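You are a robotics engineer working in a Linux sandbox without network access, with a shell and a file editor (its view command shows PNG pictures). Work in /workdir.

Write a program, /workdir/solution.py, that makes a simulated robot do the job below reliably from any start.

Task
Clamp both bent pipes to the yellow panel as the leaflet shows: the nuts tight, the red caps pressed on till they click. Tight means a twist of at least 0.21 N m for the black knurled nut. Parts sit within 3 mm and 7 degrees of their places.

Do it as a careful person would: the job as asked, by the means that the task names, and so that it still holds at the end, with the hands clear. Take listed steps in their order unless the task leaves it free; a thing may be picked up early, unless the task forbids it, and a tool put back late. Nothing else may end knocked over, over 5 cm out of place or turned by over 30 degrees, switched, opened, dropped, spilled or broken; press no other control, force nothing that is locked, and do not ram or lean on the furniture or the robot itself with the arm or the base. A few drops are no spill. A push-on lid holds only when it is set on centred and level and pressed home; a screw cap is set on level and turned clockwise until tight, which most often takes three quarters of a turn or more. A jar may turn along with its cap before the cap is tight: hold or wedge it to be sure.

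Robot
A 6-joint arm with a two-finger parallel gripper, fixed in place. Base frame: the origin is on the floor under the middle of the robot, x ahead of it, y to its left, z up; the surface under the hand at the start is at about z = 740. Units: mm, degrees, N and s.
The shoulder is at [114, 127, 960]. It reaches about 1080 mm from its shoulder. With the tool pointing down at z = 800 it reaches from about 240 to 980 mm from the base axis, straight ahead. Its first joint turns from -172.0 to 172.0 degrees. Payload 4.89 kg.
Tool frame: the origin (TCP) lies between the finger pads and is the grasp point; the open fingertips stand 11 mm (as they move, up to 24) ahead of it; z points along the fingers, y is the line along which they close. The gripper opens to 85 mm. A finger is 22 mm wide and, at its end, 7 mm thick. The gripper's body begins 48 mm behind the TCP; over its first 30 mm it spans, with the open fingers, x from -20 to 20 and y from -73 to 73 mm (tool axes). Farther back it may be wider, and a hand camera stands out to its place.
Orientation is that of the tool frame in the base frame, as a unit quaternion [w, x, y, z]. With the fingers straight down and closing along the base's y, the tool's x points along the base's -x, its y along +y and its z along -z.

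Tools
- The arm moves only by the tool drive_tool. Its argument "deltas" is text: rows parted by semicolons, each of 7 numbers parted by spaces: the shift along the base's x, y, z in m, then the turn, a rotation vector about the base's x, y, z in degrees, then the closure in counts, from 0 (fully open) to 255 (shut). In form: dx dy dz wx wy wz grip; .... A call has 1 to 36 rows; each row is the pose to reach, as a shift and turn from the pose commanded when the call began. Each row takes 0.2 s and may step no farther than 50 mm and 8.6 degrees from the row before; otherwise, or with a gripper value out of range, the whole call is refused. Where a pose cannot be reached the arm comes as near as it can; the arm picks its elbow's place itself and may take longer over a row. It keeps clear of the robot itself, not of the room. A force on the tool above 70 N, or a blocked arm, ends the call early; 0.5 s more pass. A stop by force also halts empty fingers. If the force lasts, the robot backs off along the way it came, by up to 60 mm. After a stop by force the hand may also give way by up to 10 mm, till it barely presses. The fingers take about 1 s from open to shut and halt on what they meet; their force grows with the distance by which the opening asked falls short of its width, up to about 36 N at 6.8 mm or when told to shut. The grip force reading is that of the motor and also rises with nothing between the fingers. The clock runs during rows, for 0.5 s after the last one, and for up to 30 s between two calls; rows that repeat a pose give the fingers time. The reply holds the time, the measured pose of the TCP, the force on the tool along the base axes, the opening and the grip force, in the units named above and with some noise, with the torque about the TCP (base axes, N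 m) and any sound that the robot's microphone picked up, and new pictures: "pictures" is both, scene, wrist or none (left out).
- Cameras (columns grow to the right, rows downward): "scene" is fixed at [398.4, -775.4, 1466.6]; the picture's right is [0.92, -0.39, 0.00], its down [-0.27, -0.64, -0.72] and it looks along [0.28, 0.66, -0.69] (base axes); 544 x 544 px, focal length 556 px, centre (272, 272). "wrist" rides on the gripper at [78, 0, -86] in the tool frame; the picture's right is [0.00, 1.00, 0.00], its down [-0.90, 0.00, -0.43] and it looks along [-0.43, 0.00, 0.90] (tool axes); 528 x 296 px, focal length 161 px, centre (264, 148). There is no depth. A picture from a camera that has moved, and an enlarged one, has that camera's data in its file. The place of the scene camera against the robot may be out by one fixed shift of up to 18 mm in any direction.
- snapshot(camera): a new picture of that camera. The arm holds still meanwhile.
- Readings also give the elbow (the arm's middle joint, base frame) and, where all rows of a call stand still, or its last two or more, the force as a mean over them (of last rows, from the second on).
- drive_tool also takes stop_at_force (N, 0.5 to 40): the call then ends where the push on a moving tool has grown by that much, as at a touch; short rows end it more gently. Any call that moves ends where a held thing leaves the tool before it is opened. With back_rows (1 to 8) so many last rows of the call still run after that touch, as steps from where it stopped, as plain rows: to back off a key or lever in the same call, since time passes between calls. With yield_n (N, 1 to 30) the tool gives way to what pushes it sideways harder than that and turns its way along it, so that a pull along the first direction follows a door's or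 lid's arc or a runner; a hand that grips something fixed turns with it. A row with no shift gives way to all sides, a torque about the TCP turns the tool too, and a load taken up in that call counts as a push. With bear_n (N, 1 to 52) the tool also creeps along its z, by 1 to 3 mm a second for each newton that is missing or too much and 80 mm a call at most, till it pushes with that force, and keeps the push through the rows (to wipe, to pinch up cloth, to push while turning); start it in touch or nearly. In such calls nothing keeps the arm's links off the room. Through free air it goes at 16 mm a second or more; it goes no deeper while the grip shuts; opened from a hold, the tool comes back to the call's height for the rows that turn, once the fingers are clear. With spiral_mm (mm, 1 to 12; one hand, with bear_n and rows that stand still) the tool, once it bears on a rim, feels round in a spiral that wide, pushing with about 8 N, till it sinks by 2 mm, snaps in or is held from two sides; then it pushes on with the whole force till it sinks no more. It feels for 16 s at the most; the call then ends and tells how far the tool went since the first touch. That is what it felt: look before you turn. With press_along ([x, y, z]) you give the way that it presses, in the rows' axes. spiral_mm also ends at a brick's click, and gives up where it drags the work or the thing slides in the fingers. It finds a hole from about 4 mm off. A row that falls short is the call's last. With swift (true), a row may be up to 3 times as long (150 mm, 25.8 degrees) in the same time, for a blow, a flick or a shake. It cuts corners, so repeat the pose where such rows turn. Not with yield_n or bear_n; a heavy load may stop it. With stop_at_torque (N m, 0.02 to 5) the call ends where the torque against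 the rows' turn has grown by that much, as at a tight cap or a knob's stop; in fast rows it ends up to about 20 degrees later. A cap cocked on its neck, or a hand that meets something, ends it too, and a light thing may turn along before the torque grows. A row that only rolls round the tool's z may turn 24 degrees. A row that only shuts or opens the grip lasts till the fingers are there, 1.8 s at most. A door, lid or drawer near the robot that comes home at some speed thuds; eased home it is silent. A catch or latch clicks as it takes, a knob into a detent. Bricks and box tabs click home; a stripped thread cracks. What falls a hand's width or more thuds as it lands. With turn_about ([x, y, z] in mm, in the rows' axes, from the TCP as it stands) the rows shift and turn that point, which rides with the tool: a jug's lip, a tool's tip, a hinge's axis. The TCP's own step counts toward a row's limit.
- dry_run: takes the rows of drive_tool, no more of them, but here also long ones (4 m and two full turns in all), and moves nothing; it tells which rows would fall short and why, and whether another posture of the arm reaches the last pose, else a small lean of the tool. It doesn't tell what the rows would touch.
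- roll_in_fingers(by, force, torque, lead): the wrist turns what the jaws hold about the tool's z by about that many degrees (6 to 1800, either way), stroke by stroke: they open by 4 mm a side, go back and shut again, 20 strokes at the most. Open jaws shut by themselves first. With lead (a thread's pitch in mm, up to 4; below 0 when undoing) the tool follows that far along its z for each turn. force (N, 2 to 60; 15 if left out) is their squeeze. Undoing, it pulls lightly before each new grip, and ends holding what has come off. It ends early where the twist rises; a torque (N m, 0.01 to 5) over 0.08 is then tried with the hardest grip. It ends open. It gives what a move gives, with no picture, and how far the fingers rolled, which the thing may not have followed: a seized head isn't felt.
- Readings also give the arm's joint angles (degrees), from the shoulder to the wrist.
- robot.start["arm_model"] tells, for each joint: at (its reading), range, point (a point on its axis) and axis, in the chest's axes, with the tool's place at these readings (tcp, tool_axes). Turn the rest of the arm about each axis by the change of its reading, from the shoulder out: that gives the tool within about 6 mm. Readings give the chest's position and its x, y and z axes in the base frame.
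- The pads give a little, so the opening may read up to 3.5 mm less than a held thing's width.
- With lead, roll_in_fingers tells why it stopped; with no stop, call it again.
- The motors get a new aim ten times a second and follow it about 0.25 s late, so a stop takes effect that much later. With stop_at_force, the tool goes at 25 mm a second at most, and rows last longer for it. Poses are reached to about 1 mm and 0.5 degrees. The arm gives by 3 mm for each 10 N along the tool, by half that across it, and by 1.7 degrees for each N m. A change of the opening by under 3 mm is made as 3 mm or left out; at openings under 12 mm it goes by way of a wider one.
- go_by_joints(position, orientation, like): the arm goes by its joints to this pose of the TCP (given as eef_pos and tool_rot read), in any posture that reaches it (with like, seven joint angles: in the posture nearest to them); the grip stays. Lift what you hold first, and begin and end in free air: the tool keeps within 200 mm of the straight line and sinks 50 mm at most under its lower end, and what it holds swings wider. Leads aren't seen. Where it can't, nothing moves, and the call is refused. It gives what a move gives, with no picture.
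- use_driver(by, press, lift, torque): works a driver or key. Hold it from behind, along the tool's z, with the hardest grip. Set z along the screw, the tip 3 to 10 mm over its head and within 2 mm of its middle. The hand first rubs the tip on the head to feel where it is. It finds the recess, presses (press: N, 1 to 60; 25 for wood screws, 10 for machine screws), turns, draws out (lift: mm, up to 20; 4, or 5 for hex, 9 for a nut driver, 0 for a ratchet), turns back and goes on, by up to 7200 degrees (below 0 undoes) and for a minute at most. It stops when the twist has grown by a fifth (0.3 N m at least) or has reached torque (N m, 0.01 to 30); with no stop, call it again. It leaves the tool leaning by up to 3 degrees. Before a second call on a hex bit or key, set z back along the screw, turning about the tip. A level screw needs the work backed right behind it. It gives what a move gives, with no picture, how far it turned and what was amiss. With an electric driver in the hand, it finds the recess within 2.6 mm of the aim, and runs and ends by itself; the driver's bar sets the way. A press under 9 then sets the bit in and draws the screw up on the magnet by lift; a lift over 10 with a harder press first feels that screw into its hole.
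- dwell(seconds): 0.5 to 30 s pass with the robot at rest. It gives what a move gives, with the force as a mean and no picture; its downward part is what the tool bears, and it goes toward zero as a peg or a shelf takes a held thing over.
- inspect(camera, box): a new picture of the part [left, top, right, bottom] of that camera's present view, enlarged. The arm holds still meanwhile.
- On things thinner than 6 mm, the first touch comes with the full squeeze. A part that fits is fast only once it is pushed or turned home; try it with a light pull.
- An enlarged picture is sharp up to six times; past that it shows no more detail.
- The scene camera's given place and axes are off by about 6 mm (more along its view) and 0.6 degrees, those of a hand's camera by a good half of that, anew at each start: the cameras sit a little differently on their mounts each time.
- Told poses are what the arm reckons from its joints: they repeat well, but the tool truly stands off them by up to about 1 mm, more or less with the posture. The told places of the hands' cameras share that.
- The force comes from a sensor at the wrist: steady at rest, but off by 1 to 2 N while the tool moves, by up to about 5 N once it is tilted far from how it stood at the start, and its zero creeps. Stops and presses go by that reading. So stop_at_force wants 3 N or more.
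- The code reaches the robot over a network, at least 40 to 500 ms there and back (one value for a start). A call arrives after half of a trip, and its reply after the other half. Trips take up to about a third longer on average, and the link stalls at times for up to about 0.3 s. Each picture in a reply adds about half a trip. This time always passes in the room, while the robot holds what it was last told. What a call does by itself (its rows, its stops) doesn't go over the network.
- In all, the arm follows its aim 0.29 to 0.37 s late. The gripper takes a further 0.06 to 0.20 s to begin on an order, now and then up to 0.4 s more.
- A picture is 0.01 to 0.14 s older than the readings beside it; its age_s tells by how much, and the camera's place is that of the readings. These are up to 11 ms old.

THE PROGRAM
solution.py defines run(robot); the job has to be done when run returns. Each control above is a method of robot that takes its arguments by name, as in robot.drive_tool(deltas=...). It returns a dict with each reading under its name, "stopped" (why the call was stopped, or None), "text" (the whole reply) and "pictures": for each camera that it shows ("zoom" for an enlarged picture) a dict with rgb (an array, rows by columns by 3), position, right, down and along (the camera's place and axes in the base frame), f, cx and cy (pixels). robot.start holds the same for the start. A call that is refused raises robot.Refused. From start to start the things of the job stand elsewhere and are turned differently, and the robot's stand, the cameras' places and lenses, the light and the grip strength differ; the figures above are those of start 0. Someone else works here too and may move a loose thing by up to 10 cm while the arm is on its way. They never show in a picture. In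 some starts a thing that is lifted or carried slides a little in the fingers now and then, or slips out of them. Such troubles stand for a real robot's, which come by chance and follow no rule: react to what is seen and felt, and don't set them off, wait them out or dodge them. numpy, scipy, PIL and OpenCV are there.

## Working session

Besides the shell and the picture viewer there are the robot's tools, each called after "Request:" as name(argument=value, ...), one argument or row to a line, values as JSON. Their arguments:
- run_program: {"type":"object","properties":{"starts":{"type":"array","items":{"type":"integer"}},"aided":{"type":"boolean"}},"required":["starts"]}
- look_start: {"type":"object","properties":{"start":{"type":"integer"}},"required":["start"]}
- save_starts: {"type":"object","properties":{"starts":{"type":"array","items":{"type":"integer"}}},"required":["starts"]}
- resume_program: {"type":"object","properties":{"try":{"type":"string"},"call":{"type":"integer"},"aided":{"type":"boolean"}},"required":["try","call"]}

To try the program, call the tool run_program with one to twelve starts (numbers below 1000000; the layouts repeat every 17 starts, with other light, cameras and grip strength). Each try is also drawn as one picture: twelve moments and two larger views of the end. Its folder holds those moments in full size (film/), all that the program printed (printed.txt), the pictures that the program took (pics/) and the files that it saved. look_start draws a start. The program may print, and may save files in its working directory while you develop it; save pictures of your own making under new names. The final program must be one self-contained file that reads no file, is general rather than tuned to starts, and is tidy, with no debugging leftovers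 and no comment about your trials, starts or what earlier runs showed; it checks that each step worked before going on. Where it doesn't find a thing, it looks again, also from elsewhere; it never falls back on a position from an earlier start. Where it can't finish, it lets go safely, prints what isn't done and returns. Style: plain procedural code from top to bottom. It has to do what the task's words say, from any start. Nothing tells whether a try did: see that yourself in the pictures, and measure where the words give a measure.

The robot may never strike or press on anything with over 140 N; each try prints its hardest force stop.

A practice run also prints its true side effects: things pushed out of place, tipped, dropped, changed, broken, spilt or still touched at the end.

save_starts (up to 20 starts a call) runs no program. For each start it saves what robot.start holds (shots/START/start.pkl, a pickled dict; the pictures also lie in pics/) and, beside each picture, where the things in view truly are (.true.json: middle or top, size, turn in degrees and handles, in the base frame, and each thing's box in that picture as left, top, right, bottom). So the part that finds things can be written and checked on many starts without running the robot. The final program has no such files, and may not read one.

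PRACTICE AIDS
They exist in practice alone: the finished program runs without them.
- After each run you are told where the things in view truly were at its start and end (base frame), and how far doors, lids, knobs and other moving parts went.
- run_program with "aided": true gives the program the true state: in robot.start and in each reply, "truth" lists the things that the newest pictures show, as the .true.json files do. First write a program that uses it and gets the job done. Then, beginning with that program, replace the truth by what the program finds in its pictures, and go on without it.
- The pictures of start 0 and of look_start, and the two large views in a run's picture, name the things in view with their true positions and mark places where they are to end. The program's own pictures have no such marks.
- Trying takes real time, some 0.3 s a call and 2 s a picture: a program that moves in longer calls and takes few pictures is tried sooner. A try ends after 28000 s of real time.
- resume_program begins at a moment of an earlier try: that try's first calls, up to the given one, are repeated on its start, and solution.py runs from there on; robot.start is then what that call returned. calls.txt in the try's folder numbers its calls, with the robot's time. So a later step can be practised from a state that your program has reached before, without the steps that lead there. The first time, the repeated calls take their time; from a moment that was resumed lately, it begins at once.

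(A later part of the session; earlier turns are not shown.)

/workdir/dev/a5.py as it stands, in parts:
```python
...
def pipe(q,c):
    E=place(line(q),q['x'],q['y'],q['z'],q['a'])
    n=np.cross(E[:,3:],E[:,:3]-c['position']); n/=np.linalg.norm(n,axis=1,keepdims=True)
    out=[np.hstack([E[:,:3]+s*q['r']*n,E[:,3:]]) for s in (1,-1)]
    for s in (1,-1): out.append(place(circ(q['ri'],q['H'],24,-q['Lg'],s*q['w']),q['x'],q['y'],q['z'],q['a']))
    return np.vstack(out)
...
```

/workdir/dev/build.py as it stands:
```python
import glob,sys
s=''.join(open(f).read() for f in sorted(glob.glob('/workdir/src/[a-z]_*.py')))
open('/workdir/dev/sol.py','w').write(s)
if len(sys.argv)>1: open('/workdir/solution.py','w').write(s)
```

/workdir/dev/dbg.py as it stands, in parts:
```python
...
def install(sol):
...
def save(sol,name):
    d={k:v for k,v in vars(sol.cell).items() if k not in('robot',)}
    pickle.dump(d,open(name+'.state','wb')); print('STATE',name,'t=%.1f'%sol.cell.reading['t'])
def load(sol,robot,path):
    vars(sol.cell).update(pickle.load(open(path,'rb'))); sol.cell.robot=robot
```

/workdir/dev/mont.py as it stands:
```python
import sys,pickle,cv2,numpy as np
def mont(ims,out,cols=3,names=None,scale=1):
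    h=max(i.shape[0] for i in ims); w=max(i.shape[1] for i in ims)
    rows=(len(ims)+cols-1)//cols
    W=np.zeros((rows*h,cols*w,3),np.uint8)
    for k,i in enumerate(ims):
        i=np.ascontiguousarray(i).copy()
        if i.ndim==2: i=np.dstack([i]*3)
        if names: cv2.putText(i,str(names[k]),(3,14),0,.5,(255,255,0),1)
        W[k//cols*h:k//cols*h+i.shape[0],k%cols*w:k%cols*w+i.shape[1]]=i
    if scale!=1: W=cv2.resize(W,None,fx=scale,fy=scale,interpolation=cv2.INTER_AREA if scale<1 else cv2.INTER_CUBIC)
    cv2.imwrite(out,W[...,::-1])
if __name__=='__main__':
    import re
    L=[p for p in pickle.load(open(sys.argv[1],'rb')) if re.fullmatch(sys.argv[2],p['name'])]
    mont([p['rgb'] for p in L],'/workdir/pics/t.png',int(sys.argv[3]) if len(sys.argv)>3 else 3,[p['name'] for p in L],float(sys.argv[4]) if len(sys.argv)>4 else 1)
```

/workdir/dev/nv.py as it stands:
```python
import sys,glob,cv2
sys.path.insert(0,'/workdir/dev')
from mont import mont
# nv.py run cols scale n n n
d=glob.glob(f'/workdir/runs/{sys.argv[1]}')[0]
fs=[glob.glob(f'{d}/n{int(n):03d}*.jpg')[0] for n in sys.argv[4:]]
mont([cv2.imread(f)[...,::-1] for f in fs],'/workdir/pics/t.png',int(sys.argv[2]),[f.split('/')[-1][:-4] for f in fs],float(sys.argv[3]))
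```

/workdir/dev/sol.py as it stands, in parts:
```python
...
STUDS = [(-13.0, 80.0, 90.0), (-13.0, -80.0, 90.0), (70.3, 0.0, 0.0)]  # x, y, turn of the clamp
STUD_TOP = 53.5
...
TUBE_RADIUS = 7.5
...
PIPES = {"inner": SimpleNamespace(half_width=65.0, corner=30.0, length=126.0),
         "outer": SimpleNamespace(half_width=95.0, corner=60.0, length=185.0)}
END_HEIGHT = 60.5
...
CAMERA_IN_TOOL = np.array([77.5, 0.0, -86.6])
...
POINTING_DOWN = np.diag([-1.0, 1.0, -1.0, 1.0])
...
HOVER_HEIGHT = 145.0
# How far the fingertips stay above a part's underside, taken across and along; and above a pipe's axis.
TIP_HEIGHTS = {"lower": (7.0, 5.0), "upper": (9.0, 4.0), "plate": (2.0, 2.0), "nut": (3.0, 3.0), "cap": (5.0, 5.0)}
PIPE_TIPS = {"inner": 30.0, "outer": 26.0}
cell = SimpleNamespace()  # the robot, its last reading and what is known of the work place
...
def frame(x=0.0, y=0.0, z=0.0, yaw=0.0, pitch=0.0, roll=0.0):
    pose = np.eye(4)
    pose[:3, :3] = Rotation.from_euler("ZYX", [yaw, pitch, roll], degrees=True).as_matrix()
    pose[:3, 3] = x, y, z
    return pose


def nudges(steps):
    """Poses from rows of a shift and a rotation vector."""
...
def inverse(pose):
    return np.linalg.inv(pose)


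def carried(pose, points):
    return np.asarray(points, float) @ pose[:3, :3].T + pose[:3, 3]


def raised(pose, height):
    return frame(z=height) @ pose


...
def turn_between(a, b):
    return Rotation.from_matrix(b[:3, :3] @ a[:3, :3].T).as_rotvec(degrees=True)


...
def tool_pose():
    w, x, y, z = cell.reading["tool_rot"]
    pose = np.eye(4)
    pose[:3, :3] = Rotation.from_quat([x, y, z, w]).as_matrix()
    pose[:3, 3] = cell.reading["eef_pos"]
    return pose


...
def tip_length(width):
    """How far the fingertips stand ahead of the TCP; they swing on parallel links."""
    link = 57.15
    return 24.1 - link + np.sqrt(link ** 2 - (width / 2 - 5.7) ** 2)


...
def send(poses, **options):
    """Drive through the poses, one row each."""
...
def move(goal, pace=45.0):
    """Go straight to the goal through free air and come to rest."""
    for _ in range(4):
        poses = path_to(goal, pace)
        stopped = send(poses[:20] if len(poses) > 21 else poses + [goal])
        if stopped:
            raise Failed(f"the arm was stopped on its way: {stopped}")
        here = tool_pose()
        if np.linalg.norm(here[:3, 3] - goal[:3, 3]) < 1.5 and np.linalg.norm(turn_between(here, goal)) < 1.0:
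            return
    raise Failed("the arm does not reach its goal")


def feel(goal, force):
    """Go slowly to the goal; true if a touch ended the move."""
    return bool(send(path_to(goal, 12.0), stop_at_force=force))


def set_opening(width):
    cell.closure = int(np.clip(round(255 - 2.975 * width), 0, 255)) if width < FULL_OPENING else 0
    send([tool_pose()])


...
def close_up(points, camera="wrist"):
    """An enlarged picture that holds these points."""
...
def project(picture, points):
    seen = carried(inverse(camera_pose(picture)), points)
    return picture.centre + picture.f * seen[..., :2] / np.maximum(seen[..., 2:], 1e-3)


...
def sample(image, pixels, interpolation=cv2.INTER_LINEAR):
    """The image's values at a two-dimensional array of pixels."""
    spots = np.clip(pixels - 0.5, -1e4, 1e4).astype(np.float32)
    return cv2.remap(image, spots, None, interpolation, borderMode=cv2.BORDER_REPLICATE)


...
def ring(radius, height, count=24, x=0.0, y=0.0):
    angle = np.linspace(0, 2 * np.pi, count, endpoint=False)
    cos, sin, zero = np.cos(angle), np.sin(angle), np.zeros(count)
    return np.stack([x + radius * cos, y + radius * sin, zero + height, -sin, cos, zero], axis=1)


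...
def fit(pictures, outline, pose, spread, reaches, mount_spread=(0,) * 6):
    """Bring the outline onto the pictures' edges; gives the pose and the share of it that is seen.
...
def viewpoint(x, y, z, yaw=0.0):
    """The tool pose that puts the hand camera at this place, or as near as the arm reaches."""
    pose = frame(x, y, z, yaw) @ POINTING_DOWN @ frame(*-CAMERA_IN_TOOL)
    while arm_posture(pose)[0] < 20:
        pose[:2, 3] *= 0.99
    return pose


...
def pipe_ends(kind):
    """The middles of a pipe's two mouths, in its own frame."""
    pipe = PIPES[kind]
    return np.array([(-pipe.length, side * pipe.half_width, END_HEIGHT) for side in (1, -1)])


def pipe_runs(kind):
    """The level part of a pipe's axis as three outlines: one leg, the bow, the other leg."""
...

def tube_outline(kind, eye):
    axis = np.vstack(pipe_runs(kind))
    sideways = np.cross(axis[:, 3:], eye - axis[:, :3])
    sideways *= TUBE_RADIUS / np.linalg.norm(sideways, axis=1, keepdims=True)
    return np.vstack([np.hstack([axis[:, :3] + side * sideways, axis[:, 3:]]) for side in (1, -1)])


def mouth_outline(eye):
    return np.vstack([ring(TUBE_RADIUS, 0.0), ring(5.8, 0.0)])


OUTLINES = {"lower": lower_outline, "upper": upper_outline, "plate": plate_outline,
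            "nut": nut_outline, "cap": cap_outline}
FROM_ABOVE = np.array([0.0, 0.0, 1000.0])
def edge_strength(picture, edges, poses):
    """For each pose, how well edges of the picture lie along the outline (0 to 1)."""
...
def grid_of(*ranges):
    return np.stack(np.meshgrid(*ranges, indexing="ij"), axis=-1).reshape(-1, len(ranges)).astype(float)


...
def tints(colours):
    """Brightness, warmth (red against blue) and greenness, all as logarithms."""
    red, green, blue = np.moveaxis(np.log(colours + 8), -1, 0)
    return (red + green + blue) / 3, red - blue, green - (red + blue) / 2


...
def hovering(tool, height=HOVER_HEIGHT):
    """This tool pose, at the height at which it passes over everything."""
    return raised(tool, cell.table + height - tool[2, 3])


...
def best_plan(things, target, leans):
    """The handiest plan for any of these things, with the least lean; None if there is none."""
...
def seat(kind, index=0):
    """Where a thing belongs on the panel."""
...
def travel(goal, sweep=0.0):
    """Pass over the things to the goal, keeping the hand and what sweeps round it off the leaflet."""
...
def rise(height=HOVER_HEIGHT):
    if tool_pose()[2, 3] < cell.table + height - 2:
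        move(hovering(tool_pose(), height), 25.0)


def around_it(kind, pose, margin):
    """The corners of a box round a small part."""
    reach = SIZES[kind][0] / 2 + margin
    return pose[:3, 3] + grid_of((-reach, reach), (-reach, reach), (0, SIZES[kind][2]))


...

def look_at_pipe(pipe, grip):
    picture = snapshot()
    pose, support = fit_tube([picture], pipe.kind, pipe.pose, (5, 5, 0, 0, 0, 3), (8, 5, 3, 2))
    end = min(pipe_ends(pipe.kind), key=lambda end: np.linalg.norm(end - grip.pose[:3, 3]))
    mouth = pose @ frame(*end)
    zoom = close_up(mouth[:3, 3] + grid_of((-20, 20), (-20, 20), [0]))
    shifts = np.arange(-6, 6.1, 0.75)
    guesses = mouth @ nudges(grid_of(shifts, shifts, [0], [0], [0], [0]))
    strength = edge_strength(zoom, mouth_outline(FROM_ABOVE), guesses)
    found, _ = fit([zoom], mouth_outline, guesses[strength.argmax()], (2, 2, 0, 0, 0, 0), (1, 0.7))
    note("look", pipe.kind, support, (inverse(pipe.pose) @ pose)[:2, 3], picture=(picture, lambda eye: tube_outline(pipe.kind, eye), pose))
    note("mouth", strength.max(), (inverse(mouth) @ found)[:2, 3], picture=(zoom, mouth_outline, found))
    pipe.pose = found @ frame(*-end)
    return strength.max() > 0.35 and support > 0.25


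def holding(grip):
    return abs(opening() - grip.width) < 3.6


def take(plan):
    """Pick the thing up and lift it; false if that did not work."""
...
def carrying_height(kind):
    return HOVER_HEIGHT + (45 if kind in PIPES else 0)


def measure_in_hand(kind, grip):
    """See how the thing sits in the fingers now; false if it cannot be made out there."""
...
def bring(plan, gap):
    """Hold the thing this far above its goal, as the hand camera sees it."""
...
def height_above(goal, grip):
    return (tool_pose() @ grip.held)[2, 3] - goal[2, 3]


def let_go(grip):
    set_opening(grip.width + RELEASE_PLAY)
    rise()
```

View /workdir/pics/t.png

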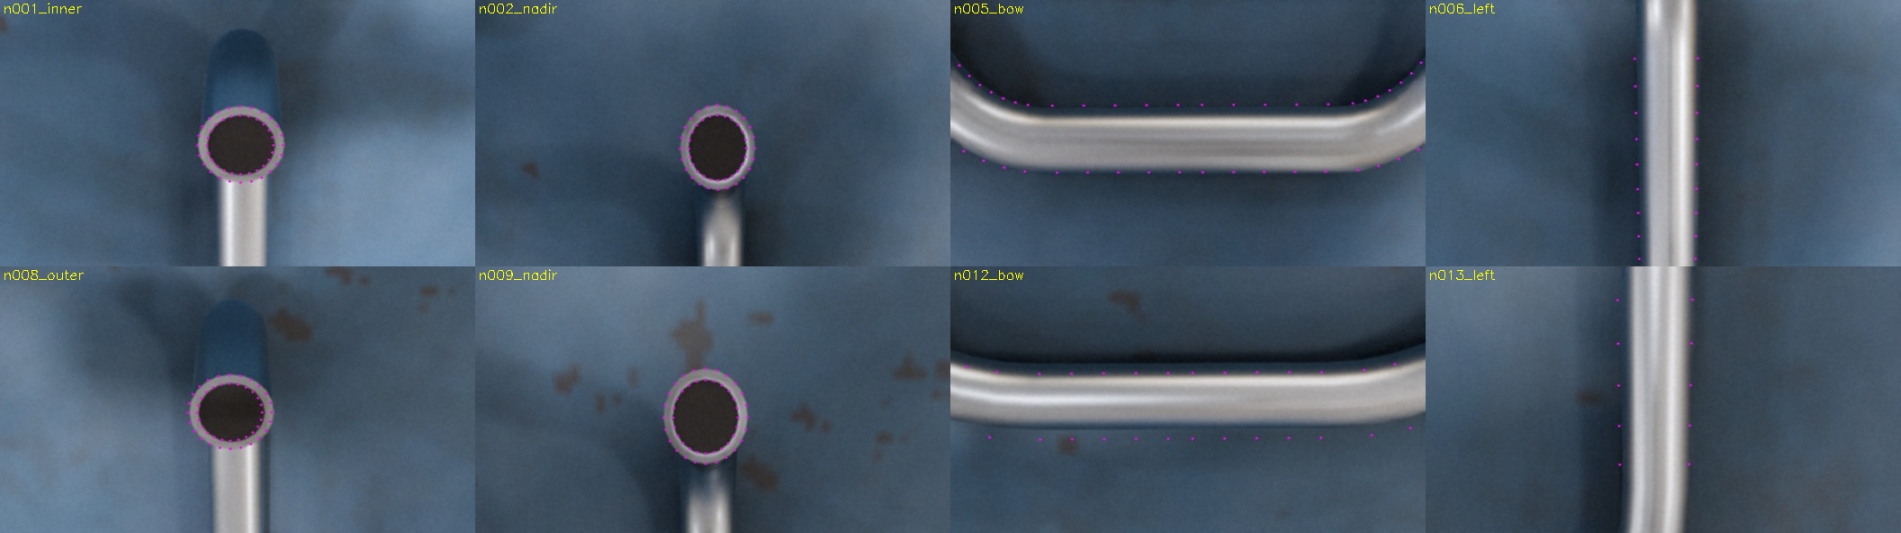

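```bash
cd /workdir/dev && cat > t9.py <<'E'
from off import *
for n,ax,c,sh in ((5,0,(0,0,0),-.67),(12,0,(0,0,0),.22),(6,1,(-80,65,0),-.41),(13,1,(-80,95,0),-.48)):
    d=pickle.load(open(f'../runs/018_start0/n{n:03d}.pkl','rb')); p=d['p']; p.image=p.image.astype(np.float32); cell.mounts=d['mounts']
    o=np.arange(-13,13.1,.5); pts=np.zeros((len(o),21,3))+c; pts[:,:,ax]+=o[:,None]-sh; pts[:,:,1-ax]+=np.linspace(-10,10,21)
    v=sample(p.image,project(p,carried(d['pose'],pts))).mean(1)
    print(n,' '.join('%.1f:%d/%d'%(a,b[1],100*tints(b)[1]) for a,b in zip(o,v) if abs(a)>3))
E
python3 t9.py
```

```text
5 -13.0:49/-46 -12.5:49/-46 -12.0:48/-46 -11.5:47/-46 -11.0:47/-45 -10.5:45/-45 -10.0:45/-44 -9.5:44/-44 -9.0:45/-43 -8.5:43/-42 -8.0:42/-44 -7.5:48/-51 -7.0:51/-52 -6.5:58/-36 -6.0:81/-12 -5.5:126/4 -5.0:176/6 -4.5:205/4 -4.0:196/3 -3.5:176/2 3.5:139/0 4.0:142/0 4.5:139/-1 5.0:130/-3 5.5:115/-7 6.0:94/-16 6.5:73/-29 7.0:55/-47 7.5:46/-52 8.0:45/-42 8.5:48/-41 9.0:50/-41 9.5:52/-42 10.0:53/-42 10.5:53/-42 11.0:54/-42 11.5:54/-42 12.0:55/-42 12.5:56/-42 13.0:58/-42
12 -13.0:45/-33 -12.5:38/-33 -12.0:29/-35 -11.5:24/-39 -11.0:20/-42 -10.5:18/-46 -10.0:31/-52 -9.5:44/-56 -9.0:45/-53 -8.5:49/-44 -8.0:60/-30 -7.5:78/-12 -7.0:119/3 -6.5:171/7 -6.0:202/5 -5.5:206/3 -5.0:194/1 -4.5:177/0 -4.0:165/0 -3.5:161/0 3.5:126/-11 4.0:110/-21 4.5:93/-32 5.0:76/-45 5.5:65/-53 6.0:69/-46 6.5:73/-40 7.0:71/-39 7.5:70/-39 8.0:70/-40 8.5:70/-40 9.0:71/-41 9.5:71/-41 10.0:70/-41 10.5:70/-42 11.0:70/-42 11.5:70/-43 12.0:70/-43 12.5:70/-43 13.0:70/-43
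6 -13.0:46/-48 -12.5:46/-48 -12.0:46/-48 -11.5:46/-48 -11.0:46/-48 -10.5:45/-49 -10.0:45/-49 -9.5:43/-50 -9.0:42/-49 -8.5:41/-49 -8.0:39/-50 -7.5:44/-55 -7.0:53/-56 -6.5:61/-47 -6.0:81/-31 -5.5:104/-20 -5.0:132/-13 -4.5:156/-9 -4.0:170/-7 -3.5:175/-7 3.5:238/0 4.0:226/0 4.5:206/1 5.0:184/3 5.5:160/5 6.0:132/4 6.5:99/-1 7.0:72/-17 7.5:58/-29 8.0:47/-30 8.5:47/-28 9.0:48/-29 9.5:49/-30 10.0:50/-30 10.5:51/-31 11.0:51/-32 11.5:52/-33 12.0:53/-34 12.5:54/-34 13.0:55/-35
13 -13.0:52/-40 -12.5:51/-40 -12.0:50/-41 -11.5:49/-41 -11.0:49/-42 -10.5:48/-42 -10.0:47/-42 -9.5:45/-42 -9.0:44/-42 -8.5:44/-41 -8.0:41/-41 -7.5:41/-46 -7.0:50/-51 -6.5:56/-45 -6.0:70/-29 -5.5:97/-14 -5.0:137/-4 -4.5:181/-1 -4.0:195/-2 -3.5:194/-2 3.5:220/0 4.0:203/0 4.5:186/1 5.0:166/2 5.5:141/4 6.0:113/3 6.5:85/-3 7.0:63/-17 7.5:57/-28 8.0:58/-30 8.5:58/-30 9.0:60/-30 9.5:61/-31 10.0:62/-32 10.5:63/-32 11.0:64/-32 11.5:64/-33 12.0:65/-33 12.5:65/-33 13.0:66/-34
```

```bash
cd /workdir && python3 - <<'E'
s=open('/workdir/src/a_base.py').read()
s=s.replace("length=185.0","length=183.0")
s=s.replace('"nut": (3.0, 3.0)','"nut": (4.5, 4.5)')
open('/workdir/src/a_base.py','w').write(s)
s=open('/workdir/src/c_find.py').read()
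s=s.replace('''def tube_outline(kind, eye):
    axis = np.vstack(pipe_runs(kind))
    sideways = np.cross(axis[:, 3:], eye - axis[:, :3])
    sideways *= TUBE_RADIUS / np''','''def tube_outline(kind, eye):
    """The edges of the band that looks like steel; the tube's lower flanks mirror what lies below."""
    axis = np.vstack(pipe_runs(kind)) + (0, 0, 1.7, 0, 0, 0)
    sideways = np.cross(axis[:, 3:], eye - axis[:, :3])
    sideways *= 0.84 * TUBE_RADIUS / np''')
s=s.replace("ring(5.8, 0.0)","ring(5.85, 0.0)")
open('/workdir/src/c_find.py','w').write(s)
s=open('/workdir/src/e_hand.py').read()
a=s.index("def look_at_pipe"); b=s.index("def holding")
s=s[:a]+'''def see_mouth(guess, height_spread=0.0):
    """The middle of the pipe's mouth that lies near this point, or None."""
    picture = close_up(guess + grid_of((-20, 20), (-20, 20), [0]))
    shifts = np.arange(-9, 9.1, 0.75)
    poses = frame(*guess) @ nudges(grid_of(shifts, shifts, [-height_spread, 0, height_spread], [0], [0], [0]))
    best = poses[edge_strength(picture, mouth_outline(FROM_ABOVE), poses).argmax()]
    pose, support = fit([picture], mouth_outline, best, (3, 3, height_spread, 0, 0, 0), (1, 0.6, 0.4, 0.3))
    note("mouth", support, pose[:3, 3] - guess, picture=(picture, mouth_outline, pose))
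    return pose[:3, 3] if support > 0.6 else None


def measure_pipe(kind, guess, height_spread=0.0):
    """A pipe's pose from its two mouths, each seen from straight above; None if they are not there."""
    mouths = []
    for end in carried(guess, pipe_ends(kind)):
        travel(viewpoint(end[0], end[1], cell.table + HOVER_HEIGHT - CAMERA_IN_TOOL[2]))
        mouths.append(see_mouth(end, height_spread))
        if mouths[-1] is None:
            return None
    across, middle = mouths[0] - mouths[1], np.mean(mouths, axis=0)
    if abs(np.linalg.norm(across) - 2 * PIPES[kind].half_width) > 3:
        return None
    yaw, roll = np.degrees([np.arctan2(-across[0], across[1]), np.arcsin(across[2] / np.linalg.norm(across))])
    pitch = np.degrees((middle[2] - guess[2, 3] - END_HEIGHT) / PIPES[kind].length)
    return frame(*middle, yaw, pitch, roll) @ frame(PIPES[kind].length, 0, -END_HEIGHT)


def look_at_pipe(pipe, grip):
    end = carried(pipe.pose, min(pipe_ends(pipe.kind), key=lambda end: np.linalg.norm(end - grip.pose[:3, 3])))
    mouth = see_mouth(end)
    return mouth is not None and np.linalg.norm(mouth - end) < 2


'''+s[b:]
open('/workdir/src/e_hand.py','w').write(s)
E
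python3 dev/build.py; cat > solution.py <<'E'
import sys,pickle; sys.path.insert(0,'/workdir/dev')
import sol,dbg
from sol import *
note=dbg.install(sol)
def rel(a,b):
    d=inverse(a)@b; return d[:3,3],turn_between(np.eye(4),d)
def run(robot):
    dbg.load(sol,robot,'/workdir/runs/014_start0/lower2.state')
    for kind in ('outer','inner'):
        t=[x for x in cell.loose if x.kind==kind][0]
        pose=measure_pipe(kind,t.pose); note('table',*rel(t.pose,pose)); t.pose=pose
        pl=best_plan([t],seat(kind),(0,8,16,24,32))
        print(take(pl)); held=pl.grip.held.copy()
        above=raised(pl.goal,22)@inverse(held)
        travel(hovering(above,carrying_height(kind)),220); move(above,20)
        measure_in_hand(kind,pl.grip); pl.grip.held=held
        for f in (5,4):
            hit=feel(raised(pl.goal,-4)@inverse(held),f); cell.reading=robot.dwell(seconds=.5)
            note('down',hit,*rel(pl.goal,tool_pose()@held),cell.reading['ft_force'],cell.reading['ft_torque'])
        let_go(pl.grip); set_opening(85)
        pose=measure_pipe(kind,pl.goal,4); note('panel',*rel(pl.goal,pose),(carried(pose,pipe_ends(kind))-carried(pl.goal,pipe_ends(kind))).ravel())
        t.pose=pl.goal; cell.fitted.append(t); dbg.save(sol,kind)
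    for kind,n in [('upper',3),('plate',3)]:
        for i in range(n):
            pl=best_plan([x for x in cell.loose if x.kind==kind],seat(kind,i),(0,8,16,24,32))
            if not take(pl): print('take failed'); return
            if not bring(pl,cell.panel[2,3]+STUD_TOP+6-pl.goal[2,3]): print('bring failed'); return
            for f in (6,15):
                hit=feel(raised(pl.goal,-10)@inverse(pl.grip.held),f)
                note('down',hit,height_above(pl.goal,pl.grip),cell.reading['ft_force'],cell.reading['ft_torque'])
            let_go(pl.grip); set_opening(85)
            p=close_up(around_it(kind,pl.goal,10)); o=OUTLINES[kind]; pose,sup=fit([p],o,pl.goal,(2,2,3,0,0,3),(3,2,1.5,1,.7))
            note('check',kind,sup,*rel(pl.goal,pose),picture=(p,o,pose))
            pl.thing.pose=pl.goal; cell.fitted.append(pl.thing); dbg.save(sol,f'{kind}{i}')
E
```

```text
(no output)
```

Request:
resume_program(
  try="014_start0",
  call=81,
)

```text
start 0: the program ran to its end; ended at 386 s after 164 calls; force stops 0; side effects: none; picture: runs/019_start0/film.png
truly, at the start (base frame, mm): 
truly, at the end (base frame, mm): green clamp shell middle [756.0, 2.0, 763.0], turned -90.0 degrees; green clamp shell middle [755.0, 3.0, 788.0], turned -94.0 degrees; steel cover plate middle [755.0, -157.0, 793.0], turned 90.0 degrees; green clamp shell middle [756.0, -158.0, 763.0], turned -90.0 degrees; green clamp shell middle [755.0, -158.0, 787.0], turned 89.0 degrees; steel cover plate middle [838.0, -78.0, 793.0], turned 0.0 degrees; green clamp shell middle [838.0, -77.0, 763.0], turned 180.0 degrees; green clamp shell middle [838.0, -78.0, 788.0], turned 0.0 degrees; steel cover plate middle [755.0, 3.0, 794.0], turned 85.0 degrees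; large bent pipe middle [763.0, -77.0, 801.0], turned -90.0 degrees; small bent pipe middle [760.0, -77.0, 800.0], turned -90.0 degrees; black knurled nut middle [623.0, -380.0, 748.0], turned 17.0 degrees; black knurled nut middle [589.0, -477.0, 748.0], turned 161.0 degrees; black knurled nut middle [559.0, -371.0, 748.0], turned 105.0 degrees; red pipe cap middle [606.0, -26.0, 749.0], turned 111.0 degrees; red pipe cap middle [537.0, -136.0, 749.0], turned -56.0 degrees
0.87  1.82] [0.04 0.11 0.29] [0.1, 0.2, -0.5] [-0.06, 0.07, 0.0] 
 216.8 mouth 1.00 [-1.31 -0.49  2.4 ] [n011]
 218.8 mouth 1.00 [-0.47 -0.32  1.45] [n012]
 218.8 panel [-1.83  0.85  0.01] [0.42 0.88 0.37] [-1.31 -0.41  2.4  -0.47 -0.4   1.45] 
STATE inner t=218.8
 223.0 look upper 0.85 1.00 [0.07 0.49] [n013]
 230.9 gripped 56.00 35.20 [0.3, 0.6, 0.0] 
 237.8 in hand upper 0.96 [-0.19  0.19  0.19] [0.01 0.15 0.01] [n014]
 241.5 down True 5.82 [0.6, 0.2, 0.8] [-0.05, 0.01, -0.01] 
 242.8 down True 5.32 [0.2, 0.6, 1.7] [-0.11, 0.04, 0.0] 
 247.3 check upper 0.64 [-0.32  0.15  2.99] [ 0.    0.   -1.03] [n015]
STATE upper0 t=247.3
 251.7 look upper 0.78 1.00 [ 0.08 -0.03] [n016]
 259.4 gripped 56.00 35.10 [0.4, -0.2, 0.3] 
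 266.5 in hand upper 0.96 [-0.12  0.43 -0.07] [ 0.05  0.06 -0.06] [n017]
 270.3 down True 5.17 [0.4, 0.6, 0.8] [-0.06, 0.05, 0.0] 
 271.6 down True 5.48 [0.3, 0.9, 2.0] [-0.1, 0.07, 0.01] 
 275.9 check upper 0.66 [0.11 0.1  6.12] [0.   0.   1.75] [n018]
STATE upper1 t=275.9
 279.6 look upper 0.81 1.00 [0.06 0.13] [n019]
 286.7 gripped 30.10 35.60 [0.5, 0.8, 0.8] 
 293.2 in hand upper 0.98 [-0.25  0.05  0.18] [ 0.01 -0.38 -0.03] [n020]
 296.9 down True 6.62 [1.1, 0.2, 1.9] [-0.05, 0.05, 0.01] 
 298.3 down True 6.02 [0.3, 0.7, 1.7] [-0.11, 0.04, 0.0] 
 303.6 check upper 0.69 [0.08 0.47 6.39] [ 0.    0.   -0.24] [n021]
STATE upper2 t=303.6
 307.5 look plate 0.90 1.00 [0.02 0.13] [n022]
 315.3 gripped 56.00 35.00 [0.7, 1.0, 0.5] 
 322.2 in hand plate 0.98 [-0.34  0.12 -0.25] [ 0.01  0.03 -0.03] [n023]
 325.5 down True 5.15 [0.6, 0.1, -0.3] [-0.16, 0.01, 0.02] 
 326.8 down True 4.25 [1.4, 0.2, 1.0] [-0.16, 0.06, 0.02] 
 331.3 check plate 0.69 [-0.11 -0.12  1.74] [ 0.    0.   -1.02] [n024]
STATE plate0 t=331.3
 335.7 look plate 0.91 1.00 [ 0.3  -0.54] [n025]
 343.6 gripped 56.00 35.30 [0.8, 1.2, 0.3] 
 350.9 in hand plate 0.72 [-0.34  0.19 -0.14] [ 0.02  1.1  -0.02] [n026]
 354.1 down True 8.05 [0.5, 1.2, 0.3] [-0.12, 0.07, 0.01] 
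 355.4 down True 7.35 [0.5, 1.0, 1.0] [-0.07, 0.01, 0.0] 
 359.5 check plate 0.64 [0.2  0.52 4.52] [ 0.    0.   -0.04] [n027]
STATE plate1 t=359.5
 362.9 look plate 0.92 1.00 [ 0.33 -0.04] [n028]
 370.4 gripped 36.00 35.60 [0.4, 1.2, 1.1] 
 376.9 in hand plate 0.88 [-0.54  0.06 -0.48] [ 0.07 -0.98 -0.14] [n029]
 380.3 down True 5.67 [-0.4, 1.0, 2.2] [-0.11, -0.01, 0.01] 
 381.8 down True 4.88 [0.3, 0.6, 2.9] [-0.15, -0.03, 0.0] 
 386.3 check plate 0.64 [-1.64 -0.73  5.81] [ 0.    0.   -0.35] [n030]
STATE plate2 t=386.3
```

```bash
cd /workdir && head -32 runs/019_start0/printed.txt
```

```text
 141.3 mouth 1.00 [-0.81 -0.21  0.  ] [n001]
 143.7 mouth 1.00 [ 0.61 -0.17  0.  ] [n002]
 143.7 table [-0.11  1.19  0.  ] [ 0.   -0.    0.43] 
 147.2 mouth 1.00 [ 0.81 -0.16  0.  ] [n003]
 154.4 gripped 15.00 36.30 [0.0, 0.4, 0.1] 
True
 164.7 in hand outer 0.86 [0.24 0.   0.57] [-1.47 -0.2  -0.01] [n004]
 167.8 down True [1.45 0.83 5.73] [-0.54 -0.48  0.36] [-0.3, 0.0, -0.7] [0.0, -0.01, -0.02] 
 170.0 down True [ 0.55 -0.35  4.82] [-0.57 -0.12 -0.  ] [0.4, 0.4, -0.3] [-0.15, -0.03, 0.0] 
 177.0 mouth 1.00 [0.22 0.16 2.97] [n005]
 179.4 mouth 1.00 [1.43 0.41 2.34] [n006]
 179.4 panel [-0.08  1.65  0.01] [0.19 0.83 0.36] [0.22 0.28 2.97 1.42 0.29 2.34] 
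STATE outer t=179.4
 181.5 mouth 1.00 [ 0.66 -0.31  0.  ] [n007]
 183.5 mouth 1.00 [-0.42 -0.15  0.  ] [n008]
 183.5 table [ 0.16 -1.26  0.  ] [-0.   -0.   -0.48] 
 187.3 mouth 1.00 [ 0.54 -0.21  0.  ] [n009]
 194.8 gripped 14.70 36.00 [-0.7, 1.1, 0.4] 
True
 205.0 in hand inner 0.55 [-1.09 -0.15 -0.12] [0.5  1.97 1.09] [n010]
 208.0 down True [-0.38  1.13  2.44] [ 0.21 -0.09  0.29] [-0.1, 0.3, -1.4] [-0.2, 0.11, -0.01] 
 210.0 down True [-0.87  0.87  1.82] [0.04 0.11 0.29] [0.1, 0.2, -0.5] [-0.06, 0.07, 0.0] 
 216.8 mouth 1.00 [-1.31 -0.49  2.4 ] [n011]
 218.8 mouth 1.00 [-0.47 -0.32  1.45] [n012]
 218.8 panel [-1.83  0.85  0.01] [0.42 0.88 0.37] [-1.31 -0.41  2.4  -0.47 -0.4   1.45] 
STATE inner t=218.8
 223.0 look upper 0.85 1.00 [0.07 0.49] [n013]
 230.9 gripped 56.00 35.20 [0.3, 0.6, 0.0] 
 237.8 in hand upper 0.96 [-0.19  0.19  0.19] [0.01 0.15 0.01] [n014]
 241.5 down True 5.82 [0.6, 0.2, 0.8] [-0.05, 0.01, -0.01] 
 242.8 down True 5.32 [0.2, 0.6, 1.7] [-0.11, 0.04, 0.0] 
 247.3 check upper 0.64 [-0.32  0.15  2.99] [ 0.    0.   -1.03] [n015]
```

```bash
cd /workdir && grep -E " (179\.[45]|218\.[89]|247\.[34]|303\.[67]|386\.[34]) s" runs/019_start0/calls.txt; cat > solution.py <<'E'
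import sys,pickle; sys.path.insert(0,'/workdir/dev')
import sol,dbg
from sol import *
note=dbg.install(sol)
def rel(a,b):
    d=inverse(a)@b; return d[:3,3],turn_between(np.eye(4),d)
def side(i):
    c=seat('upper',i)
    yaw={0:180,1:180,2:90}[i]
    cam=frame(*c[:3,3],yaw)@frame(pitch=-38)@frame(z=105)@POINTING_DOWN
    move(raised(cam,60)); move(cam)
    note('side',i,picture=(close_up(c[:3,3]+grid_of((-30,30),(-30,30),(-15,15))),None,None)); move(raised(cam,60))
def run(robot):
    dbg.load(sol,robot,'/workdir/runs/019_start0/upper2.state')
    side(0); side(2)
    for i in (0,2,1):
        c=seat('upper',i); set_opening(20)
        top=c@frame(0,0,17.3+tip_length(20),90)@POINTING_DOWN
        travel(hovering(top)); move(raised(top,20)); feel(raised(top,-5),4)
        note('touch',i,tool_pose()[2,3]-top[2,3])
        for f in (10,20,30,45):
            send([tool_pose()]*8,bear_n=f); note('bear',f,tool_pose()[2,3]-top[2,3],cell.reading['ft_force'],cell.reading['stopped'],cell.reading.get('sound'))
        print(cell.reading['text'][-200:])
        rise()
    set_opening(85); side(0); side(2)
    for kind in PIPES:
        g=seat(kind);pose=measure_pipe(kind,g,4); note('panel',*rel(g,pose))
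E
```

```text
108 179.4 s drive_tool
109 179.5 s inspect
136 218.8 s drive_tool
137 218.9 s inspect
154 247.3 s drive_tool
155 247.4 s inspect
190 303.6 s drive_tool
191 303.6 s inspect
244 386.3 s drive_tool
245 386.3 s inspect
```

Request:
resume_program(
  try="019_start0",
  call=191,
)

```text
start 0: the program crashed; ended at 312 s after 4 calls; force stops 0; side effects: none; picture: runs/020_start0/film.png
truly, at the start (base frame, mm): 
truly, at the end (base frame, mm): green clamp shell middle [756.0, 2.0, 763.0], turned -90.0 degrees; green clamp shell middle [755.0, 2.0, 785.0], turned -90.0 degrees; steel cover plate middle [602.0, -112.0, 745.0], turned 3.0 degrees; green clamp shell middle [756.0, -158.0, 763.0], turned -90.0 degrees; green clamp shell middle [755.0, -158.0, 788.0], turned 90.0 degrees; steel cover plate middle [598.0, -168.0, 745.0], turned 0.0 degrees; green clamp shell middle [838.0, -77.0, 763.0], turned 180.0 degrees; green clamp shell middle [838.0, -78.0, 788.0], turned 0.0 degrees; steel cover plate middle [607.0, -290.0, 745.0], turned 159.0 degrees; large bent pipe middle [763.0, -77.0, 801.0], turned -90.0 degrees; small bent pipe middle [760.0, -77.0, 800.0], turned -90.0 degrees; black knurled nut middle [623.0, -380.0, 748.0], turned 17.0 degrees; black knurled nut middle [589.0, -477.0, 748.0], turned 161.0 degrees; black knurled nut middle [559.0, -371.0, 748.0], turned 105.0 degrees; red pipe cap middle [606.0, -26.0, 749.0], turned 111.0 degrees; red pipe cap middle [537.0, -136.0, 749.0], turned -56.0 degrees
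Traceback (most recent call last):
  File "solution.py", line 15, in run
    side(0); side(2)
    ~~~~^^^
  File "solution.py", line 11, in side
    move(raised(cam,60)); move(cam)
    ~~~~^^^^^^^^^^^^^^^^
  File "/workdir/dev/sol.py", line 199, in move
    raise Failed("the arm does not reach its goal")
sol.Failed: the arm does not reach its goal
```

```bash
cd /workdir && python3 dev/nv.py '020*' 2 1.5 1 2 3 4
```

```text
Traceback (most recent call last):
  File "/workdir/dev/nv.py", line 6, in <module>
    fs=[glob.glob(f'{d}/n{int(n):03d}*.jpg')[0] for n in sys.argv[4:]]
        ~~~~~~~~~~~~~~~~~~~~~~~~~~~~~~~~~~~~^^^
IndexError: list index out of range
```

View /workdir/pics/t.png

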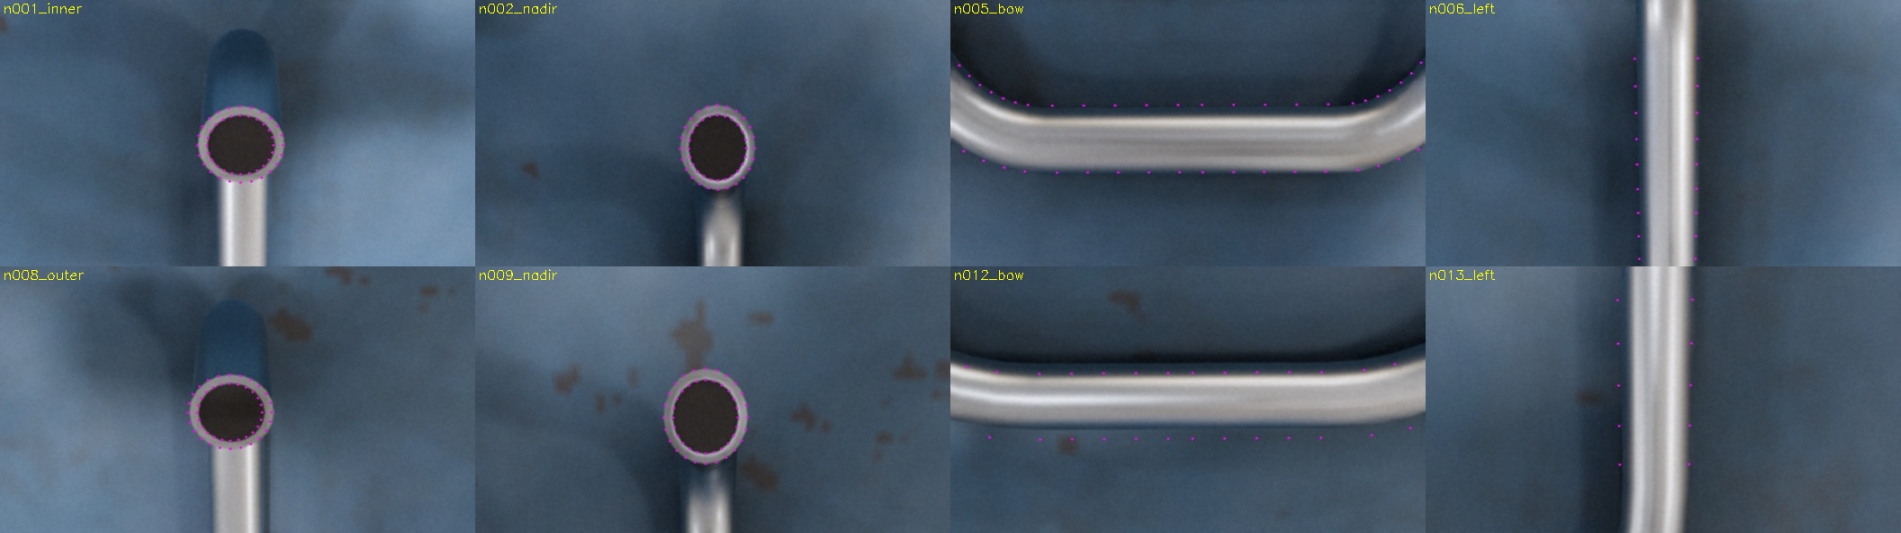

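```bash
cd /workdir && sed -i 's/yaw={0:180,1:180,2:90}\[i\]/yaw={0:-25,1:25,2:70}[i]/; s/frame(pitch=-38)@frame(z=105)/frame(pitch=-30)@frame(z=125)/' solution.py; sed -i '1a import os\nif os.path.exists("/workdir/pics/t.png"): os.remove("/workdir/pics/t.png")' dev/nv.py
```

```text
(no output)
```

Request:
resume_program(
  try="019_start0",
  call=191,
)

```text
start 0: the program crashed; ended at 366 s after 29 calls; force stops 0; side effects: none; picture: runs/021_start0/film.png
truly, at the start (base frame, mm): 
truly, at the end (base frame, mm): green clamp shell middle [756.0, 2.0, 763.0], turned -90.0 degrees; green clamp shell middle [755.0, 3.0, 784.0], turned -90.0 degrees; steel cover plate middle [602.0, -112.0, 745.0], turned 3.0 degrees; green clamp shell middle [756.0, -158.0, 763.0], turned -90.0 degrees; green clamp shell middle [755.0, -158.0, 784.0], turned 89.0 degrees; steel cover plate middle [598.0, -168.0, 745.0], turned 0.0 degrees; green clamp shell middle [838.0, -78.0, 763.0], turned 180.0 degrees; green clamp shell middle [838.0, -78.0, 788.0], turned -1.0 degrees; steel cover plate middle [607.0, -290.0, 745.0], turned 159.0 degrees; large bent pipe middle [763.0, -78.0, 799.0], turned -90.0 degrees; small bent pipe middle [760.0, -78.0, 799.0], turned -90.0 degrees; black knurled nut middle [623.0, -380.0, 748.0], turned 17.0 degrees; black knurled nut middle [589.0, -477.0, 748.0], turned 161.0 degrees; black knurled nut middle [559.0, -371.0, 748.0], turned 105.0 degrees; red pipe cap middle [606.0, -26.0, 749.0], turned 111.0 degrees; red pipe cap middle [537.0, -136.0, 749.0], turned -56.0 degrees
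 307.3 side 0 [n001]
 314.0 side 2 [n002]
 329.1 touch 0 3.80 
 331.4 bear 10 2.80 [-1.9, 0.7, 9.2] None None 
 333.7 bear 20 2.40 [-4.0, 2.5, 19.2] None None 
 336.0 bear 30 1.60 [-7.5, 2.5, 29.7] None None 
 338.3 bear 45 1.30 [-10.5, 7.1, 46.6] None None 

elbow: [323.1, -43.9, 1291.2]
joints allow a turn about the tool's z of: [0.0, -340.0]
chest position: [-1.3, 0.1, 959.9]
chest axes: [[1.0, 0.0, 0.0014], [0.0, 1.0, -0.0001], [-0.0014, 0.0001, 1.0]]
 354.2 touch 2 6.80 
 356.5 bear 10 6.10 [0.0, 2.4, 9.3] None None 
 358.8 bear 20 5.20 [0.3, 2.3, 19.5] None None 
 361.1 bear 30 4.50 [2.9, 4.1, 30.0] None None 
 364.2 bear 45 3.70 [-4.8, 4.9, 45.6] None None 
elbow: [372.1, -79.0, 1237.1]
joints allow a turn about the tool's z of: [280.0, -70.0]
chest position: [-1.2, 0.2, 959.9]
chest axes: [[1.0, 0.0, 0.0014], [0.0, 1.0, -0.0002], [-0.0014, 0.0002, 1.0]]
Traceback (most recent call last):
  File "solution.py", line 24, in run
    rise()
    ~~~~^^
  File "/workdir/dev/sol.py", line 906, in rise
    move(hovering(tool_pose(), height), 25.0)
    ~~~~^^^^^^^^^^^^^^^^^^^^^^^^^^^^^^^^^^^^^
  File "/workdir/dev/sol.py", line 195, in move
    raise Failed(f"the arm was stopped on its way: {stopped}")
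sol.Failed: the arm was stopped on its way: stopped in row 4: the held thing left the tool; the commanded pose is now the measured one
```

```bash
cd /workdir && python3 dev/nv.py '021*' 2 1.5 1 2 3 4; head -20 runs/021_start0/printed.txt
```

```text
 307.3 side 0 [n001]
 314.0 side 2 [n002]
 329.1 touch 0 3.80 
 331.4 bear 10 2.80 [-1.9, 0.7, 9.2] None None 
 333.7 bear 20 2.40 [-4.0, 2.5, 19.2] None None 
 336.0 bear 30 1.60 [-7.5, 2.5, 29.7] None None 
 338.3 bear 45 1.30 [-10.5, 7.1, 46.6] None None 

elbow: [323.1, -43.9, 1291.2]
joints allow a turn about the tool's z of: [0.0, -340.0]
chest position: [-1.3, 0.1, 959.9]
chest axes: [[1.0, 0.0, 0.0014], [0.0, 1.0, -0.0001], [-0.0014, 0.0001, 1.0]]
 354.2 touch 2 6.80 
 356.5 bear 10 6.10 [0.0, 2.4, 9.3] None None 
 358.8 bear 20 5.20 [0.3, 2.3, 19.5] None None 
 361.1 bear 30 4.50 [2.9, 4.1, 30.0] None None 
 364.2 bear 45 3.70 [-4.8, 4.9, 45.6] None None 
elbow: [372.1, -79.0, 1237.1]
joints allow a turn about the tool's z of: [280.0, -70.0]
chest position: [-1.2, 0.2, 959.9]Traceback (most recent call last):
  File "/workdir/dev/nv.py", line 8, in <module>
    fs=[glob.glob(f'{d}/n{int(n):03d}*.jpg')[0] for n in sys.argv[4:]]
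        ~~~~~~~~~~~~~~~~~~~~~~~~~~~~~~~~~~~~^^^
IndexError: list index out of range
```

View /workdir/pics/t.png

```text
The path /workdir/pics/t.png does not exist. Please provide a valid path.
```

```bash
cd /workdir && python3 dev/nv.py '021*' 2 1.7 1 2
```

```text
(no output)
```

View /workdir/pics/t.png

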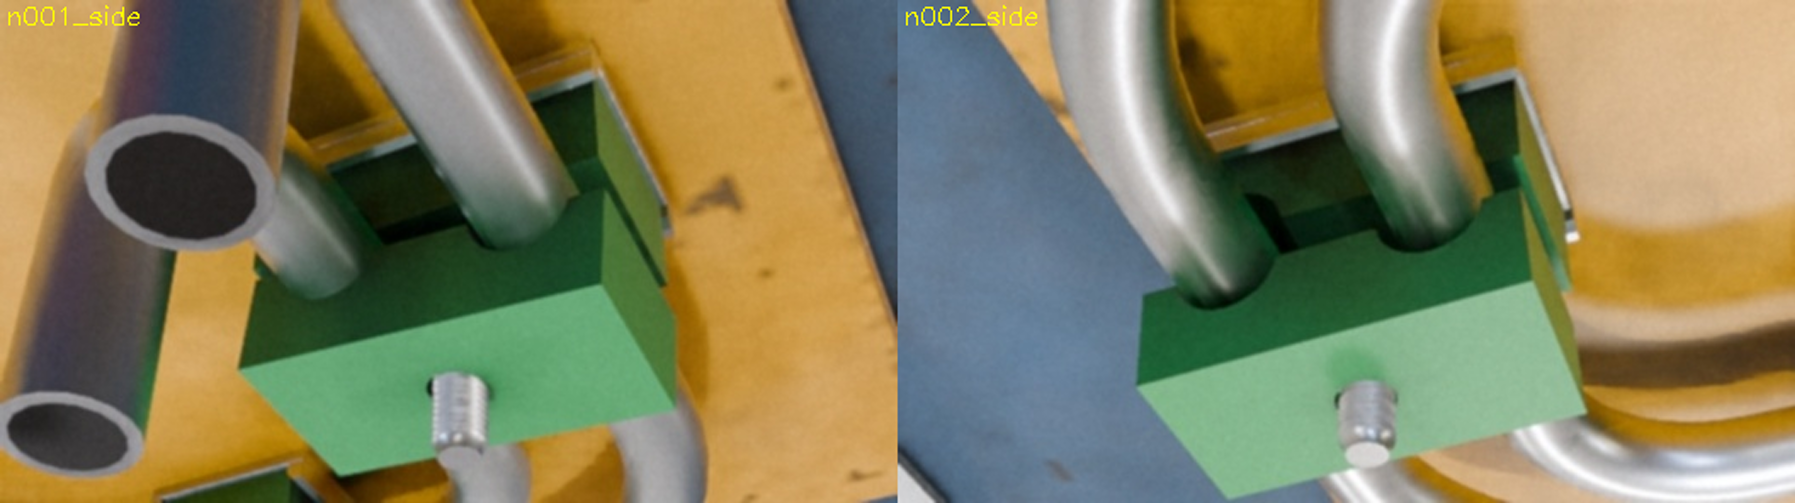

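```bash
cd /workdir && python3 - <<'E'
s=open('/workdir/src/a_base.py').read()
s=s.replace('''        if stopped:
            raise Failed''','''        if stopped and "left the tool" not in stopped:
            raise Failed''')
open('/workdir/src/a_base.py','w').write(s)
E
python3 dev/build.py; cat > solution.py <<'E'
import sys,pickle; sys.path.insert(0,'/workdir/dev')
import sol,dbg
from sol import *
note=dbg.install(sol)
def meas(kind):
    g=seat(kind); M=[]
    set_opening(85)
    for end in carried(g,pipe_ends(kind)):
        travel(viewpoint(end[0],end[1],cell.table+231)); sol.note=lambda *a,**k:0; M.append(see_mouth(end,4)-end); sol.note=note
    note('   MOUTHS',kind,*M)
def press(kind,i,f,wig):
    x,y,turn=STUDS[i]; s=15 if kind=='outer' else -15
    c=cell.panel@frame(x+(s if i==2 else 0),y+np.sign(y)*s,21.3-0.5+7.5+tip_length(20),0 if i==2 else 90)@POINTING_DOWN
    set_opening(20); travel(hovering(c)); move(raised(c,15)); feel(raised(c,-5),4); z0=tool_pose()[2,3]-c[2,3]
    send([tool_pose()]*4,bear_n=f); z1=tool_pose()[2,3]-c[2,3]; F=cell.reading['ft_force']
    if wig:
        h=tool_pose(); send([h@frame(a*wig) for a in (1,1,-1,-1,.7,.7,-.7,-.7,.4,.4,-.4,-.4,0,0)],bear_n=f)
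    note('press',kind,i,f,wig,z0,z1,tool_pose()[2,3]-c[2,3],F,cell.reading['ft_force'],cell.reading['stopped'])
    rise()
def run(robot):
    dbg.load(sol,robot,'/workdir/runs/019_start0/inner.state')
    for kind in ('outer','inner'):
        meas(kind)
        for f,w in ((10,0),(15,2)):
            for i in (2,0,1):
                press(kind,i,f,w); meas(kind)
    meas('outer'); dbg.save(sol,'pressed')
E
```

```text
(no output)
```

Request:
resume_program(
  try="019_start0",
  call=137,
)

```text
start 0: the program ran to its end; ended at 494 s after 165 calls; force stops 0; side effects: none; picture: runs/022_start0/film.png
truly, at the start (base frame, mm): 
truly, at the end (base frame, mm): 
 224.4    MOUTHS outer [0.19 0.25 2.78] [1.38 0.49 2.28] 
 233.0 press outer 2 10 0 3.20 3.00 3.00 [-1.6, 0.2, 10.1] [-1.6, 0.2, 10.1] None 
 242.5    MOUTHS outer [0.26 0.31 2.45] [1.86 0.01 1.74] 
 252.3 press outer 0 10 0 3.20 3.00 3.00 [-0.4, -0.1, 10.9] [-0.4, -0.1, 10.9] None 
 263.1    MOUTHS outer [0.19 0.08 2.34] [1.59 0.38 1.77] 
 273.2 press outer 1 10 0 2.70 2.60 2.60 [-2.2, 1.7, 10.9] [-2.2, 1.7, 10.9] None 
 284.1    MOUTHS outer [-0.06 -0.4   2.78] [ 2.17 -0.09  2.41] 
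 296.1 press outer 2 15 2 3.00 2.80 2.80 [-0.6, -0.2, 14.8] [-0.1, -0.2, 13.3] None 
 306.0    MOUTHS outer [-0.18 -0.39  2.07] [ 2.31 -0.57  1.27] 
 319.5 press outer 0 15 2 3.10 2.60 2.60 [-2.2, 1.9, 14.4] [-1.1, 0.7, 14.5] None 
 330.6    MOUTHS outer [ 0.15 -0.46  1.94] [ 2.23 -0.39  0.97] 
 344.1 press outer 1 15 2 2.10 1.70 1.60 [-1.0, 1.5, 13.5] [-1.7, 1.5, 15.7] None 
 355.2    MOUTHS outer [-0.17 -0.71  1.56] [ 2.17 -0.53  0.91] 
 360.3    MOUTHS inner [-2.03 -0.63  1.73] [-1.3  -0.24  0.69] 
 368.8 press inner 2 10 0 2.40 2.20 2.20 [-2.1, 2.0, 10.7] [-2.1, 2.0, 10.7] None 
 377.8    MOUTHS inner [-1.76 -0.4   1.37] [-1.08 -0.36  0.55] 
 387.8 press inner 0 10 0 2.40 2.00 2.00 [0.1, 0.6, 10.5] [0.1, 0.6, 10.5] None 
 398.2    MOUTHS inner [-1.57 -0.35  1.82] [-1.06 -0.38  0.57] 
 408.3 press inner 1 10 0 1.40 1.00 1.00 [-0.9, 3.7, 10.0] [-0.9, 3.7, 10.0] None 
 419.0    MOUTHS inner [-2.49 -0.78  1.03] [-1.11 -0.46  0.02] 
 430.8 press inner 2 15 2 2.60 1.60 1.30 [-1.5, 1.6, 14.8] [-0.2, 0.6, 15.1] None 
 440.0    MOUTHS inner [-2.08 -0.63  1.63] [-1.02 -0.36  0.63] 
 453.4 press inner 0 15 2 2.30 2.00 1.90 [-1.4, 2.9, 14.7] [-1.7, 0.7, 14.3] None 
 464.1    MOUTHS inner [-2.2  -0.63  1.14] [-0.75 -0.62  0.13] 
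 477.7 press inner 1 15 2 1.10 1.00 0.80 [-1.5, 2.6, 14.2] [1.1, 3.3, 16.0] None 
 488.3    MOUTHS inner [-2.27 -0.66  0.61] [-1.51 -0.67  0.33] 
 493.9    MOUTHS outer [-0.41 -0.99  1.07] [ 2.21 -0.54  1.03] 
STATE pressed t=493.9
```

```bash
cd /workdir && head -12 runs/022_start0/printed.txt
```

```text
 224.4    MOUTHS outer [0.19 0.25 2.78] [1.38 0.49 2.28] 
 233.0 press outer 2 10 0 3.20 3.00 3.00 [-1.6, 0.2, 10.1] [-1.6, 0.2, 10.1] None 
 242.5    MOUTHS outer [0.26 0.31 2.45] [1.86 0.01 1.74] 
 252.3 press outer 0 10 0 3.20 3.00 3.00 [-0.4, -0.1, 10.9] [-0.4, -0.1, 10.9] None 
 263.1    MOUTHS outer [0.19 0.08 2.34] [1.59 0.38 1.77] 
 273.2 press outer 1 10 0 2.70 2.60 2.60 [-2.2, 1.7, 10.9] [-2.2, 1.7, 10.9] None 
 284.1    MOUTHS outer [-0.06 -0.4   2.78] [ 2.17 -0.09  2.41] 
 296.1 press outer 2 15 2 3.00 2.80 2.80 [-0.6, -0.2, 14.8] [-0.1, -0.2, 13.3] None 
 306.0    MOUTHS outer [-0.18 -0.39  2.07] [ 2.31 -0.57  1.27] 
 319.5 press outer 0 15 2 3.10 2.60 2.60 [-2.2, 1.9, 14.4] [-1.1, 0.7, 14.5] None 
 330.6    MOUTHS outer [ 0.15 -0.46  1.94] [ 2.23 -0.39  0.97] 
 344.1 press outer 1 15 2 2.10 1.70 1.60 [-1.0, 1.5, 13.5] [-1.7, 1.5, 15.7] None 
```

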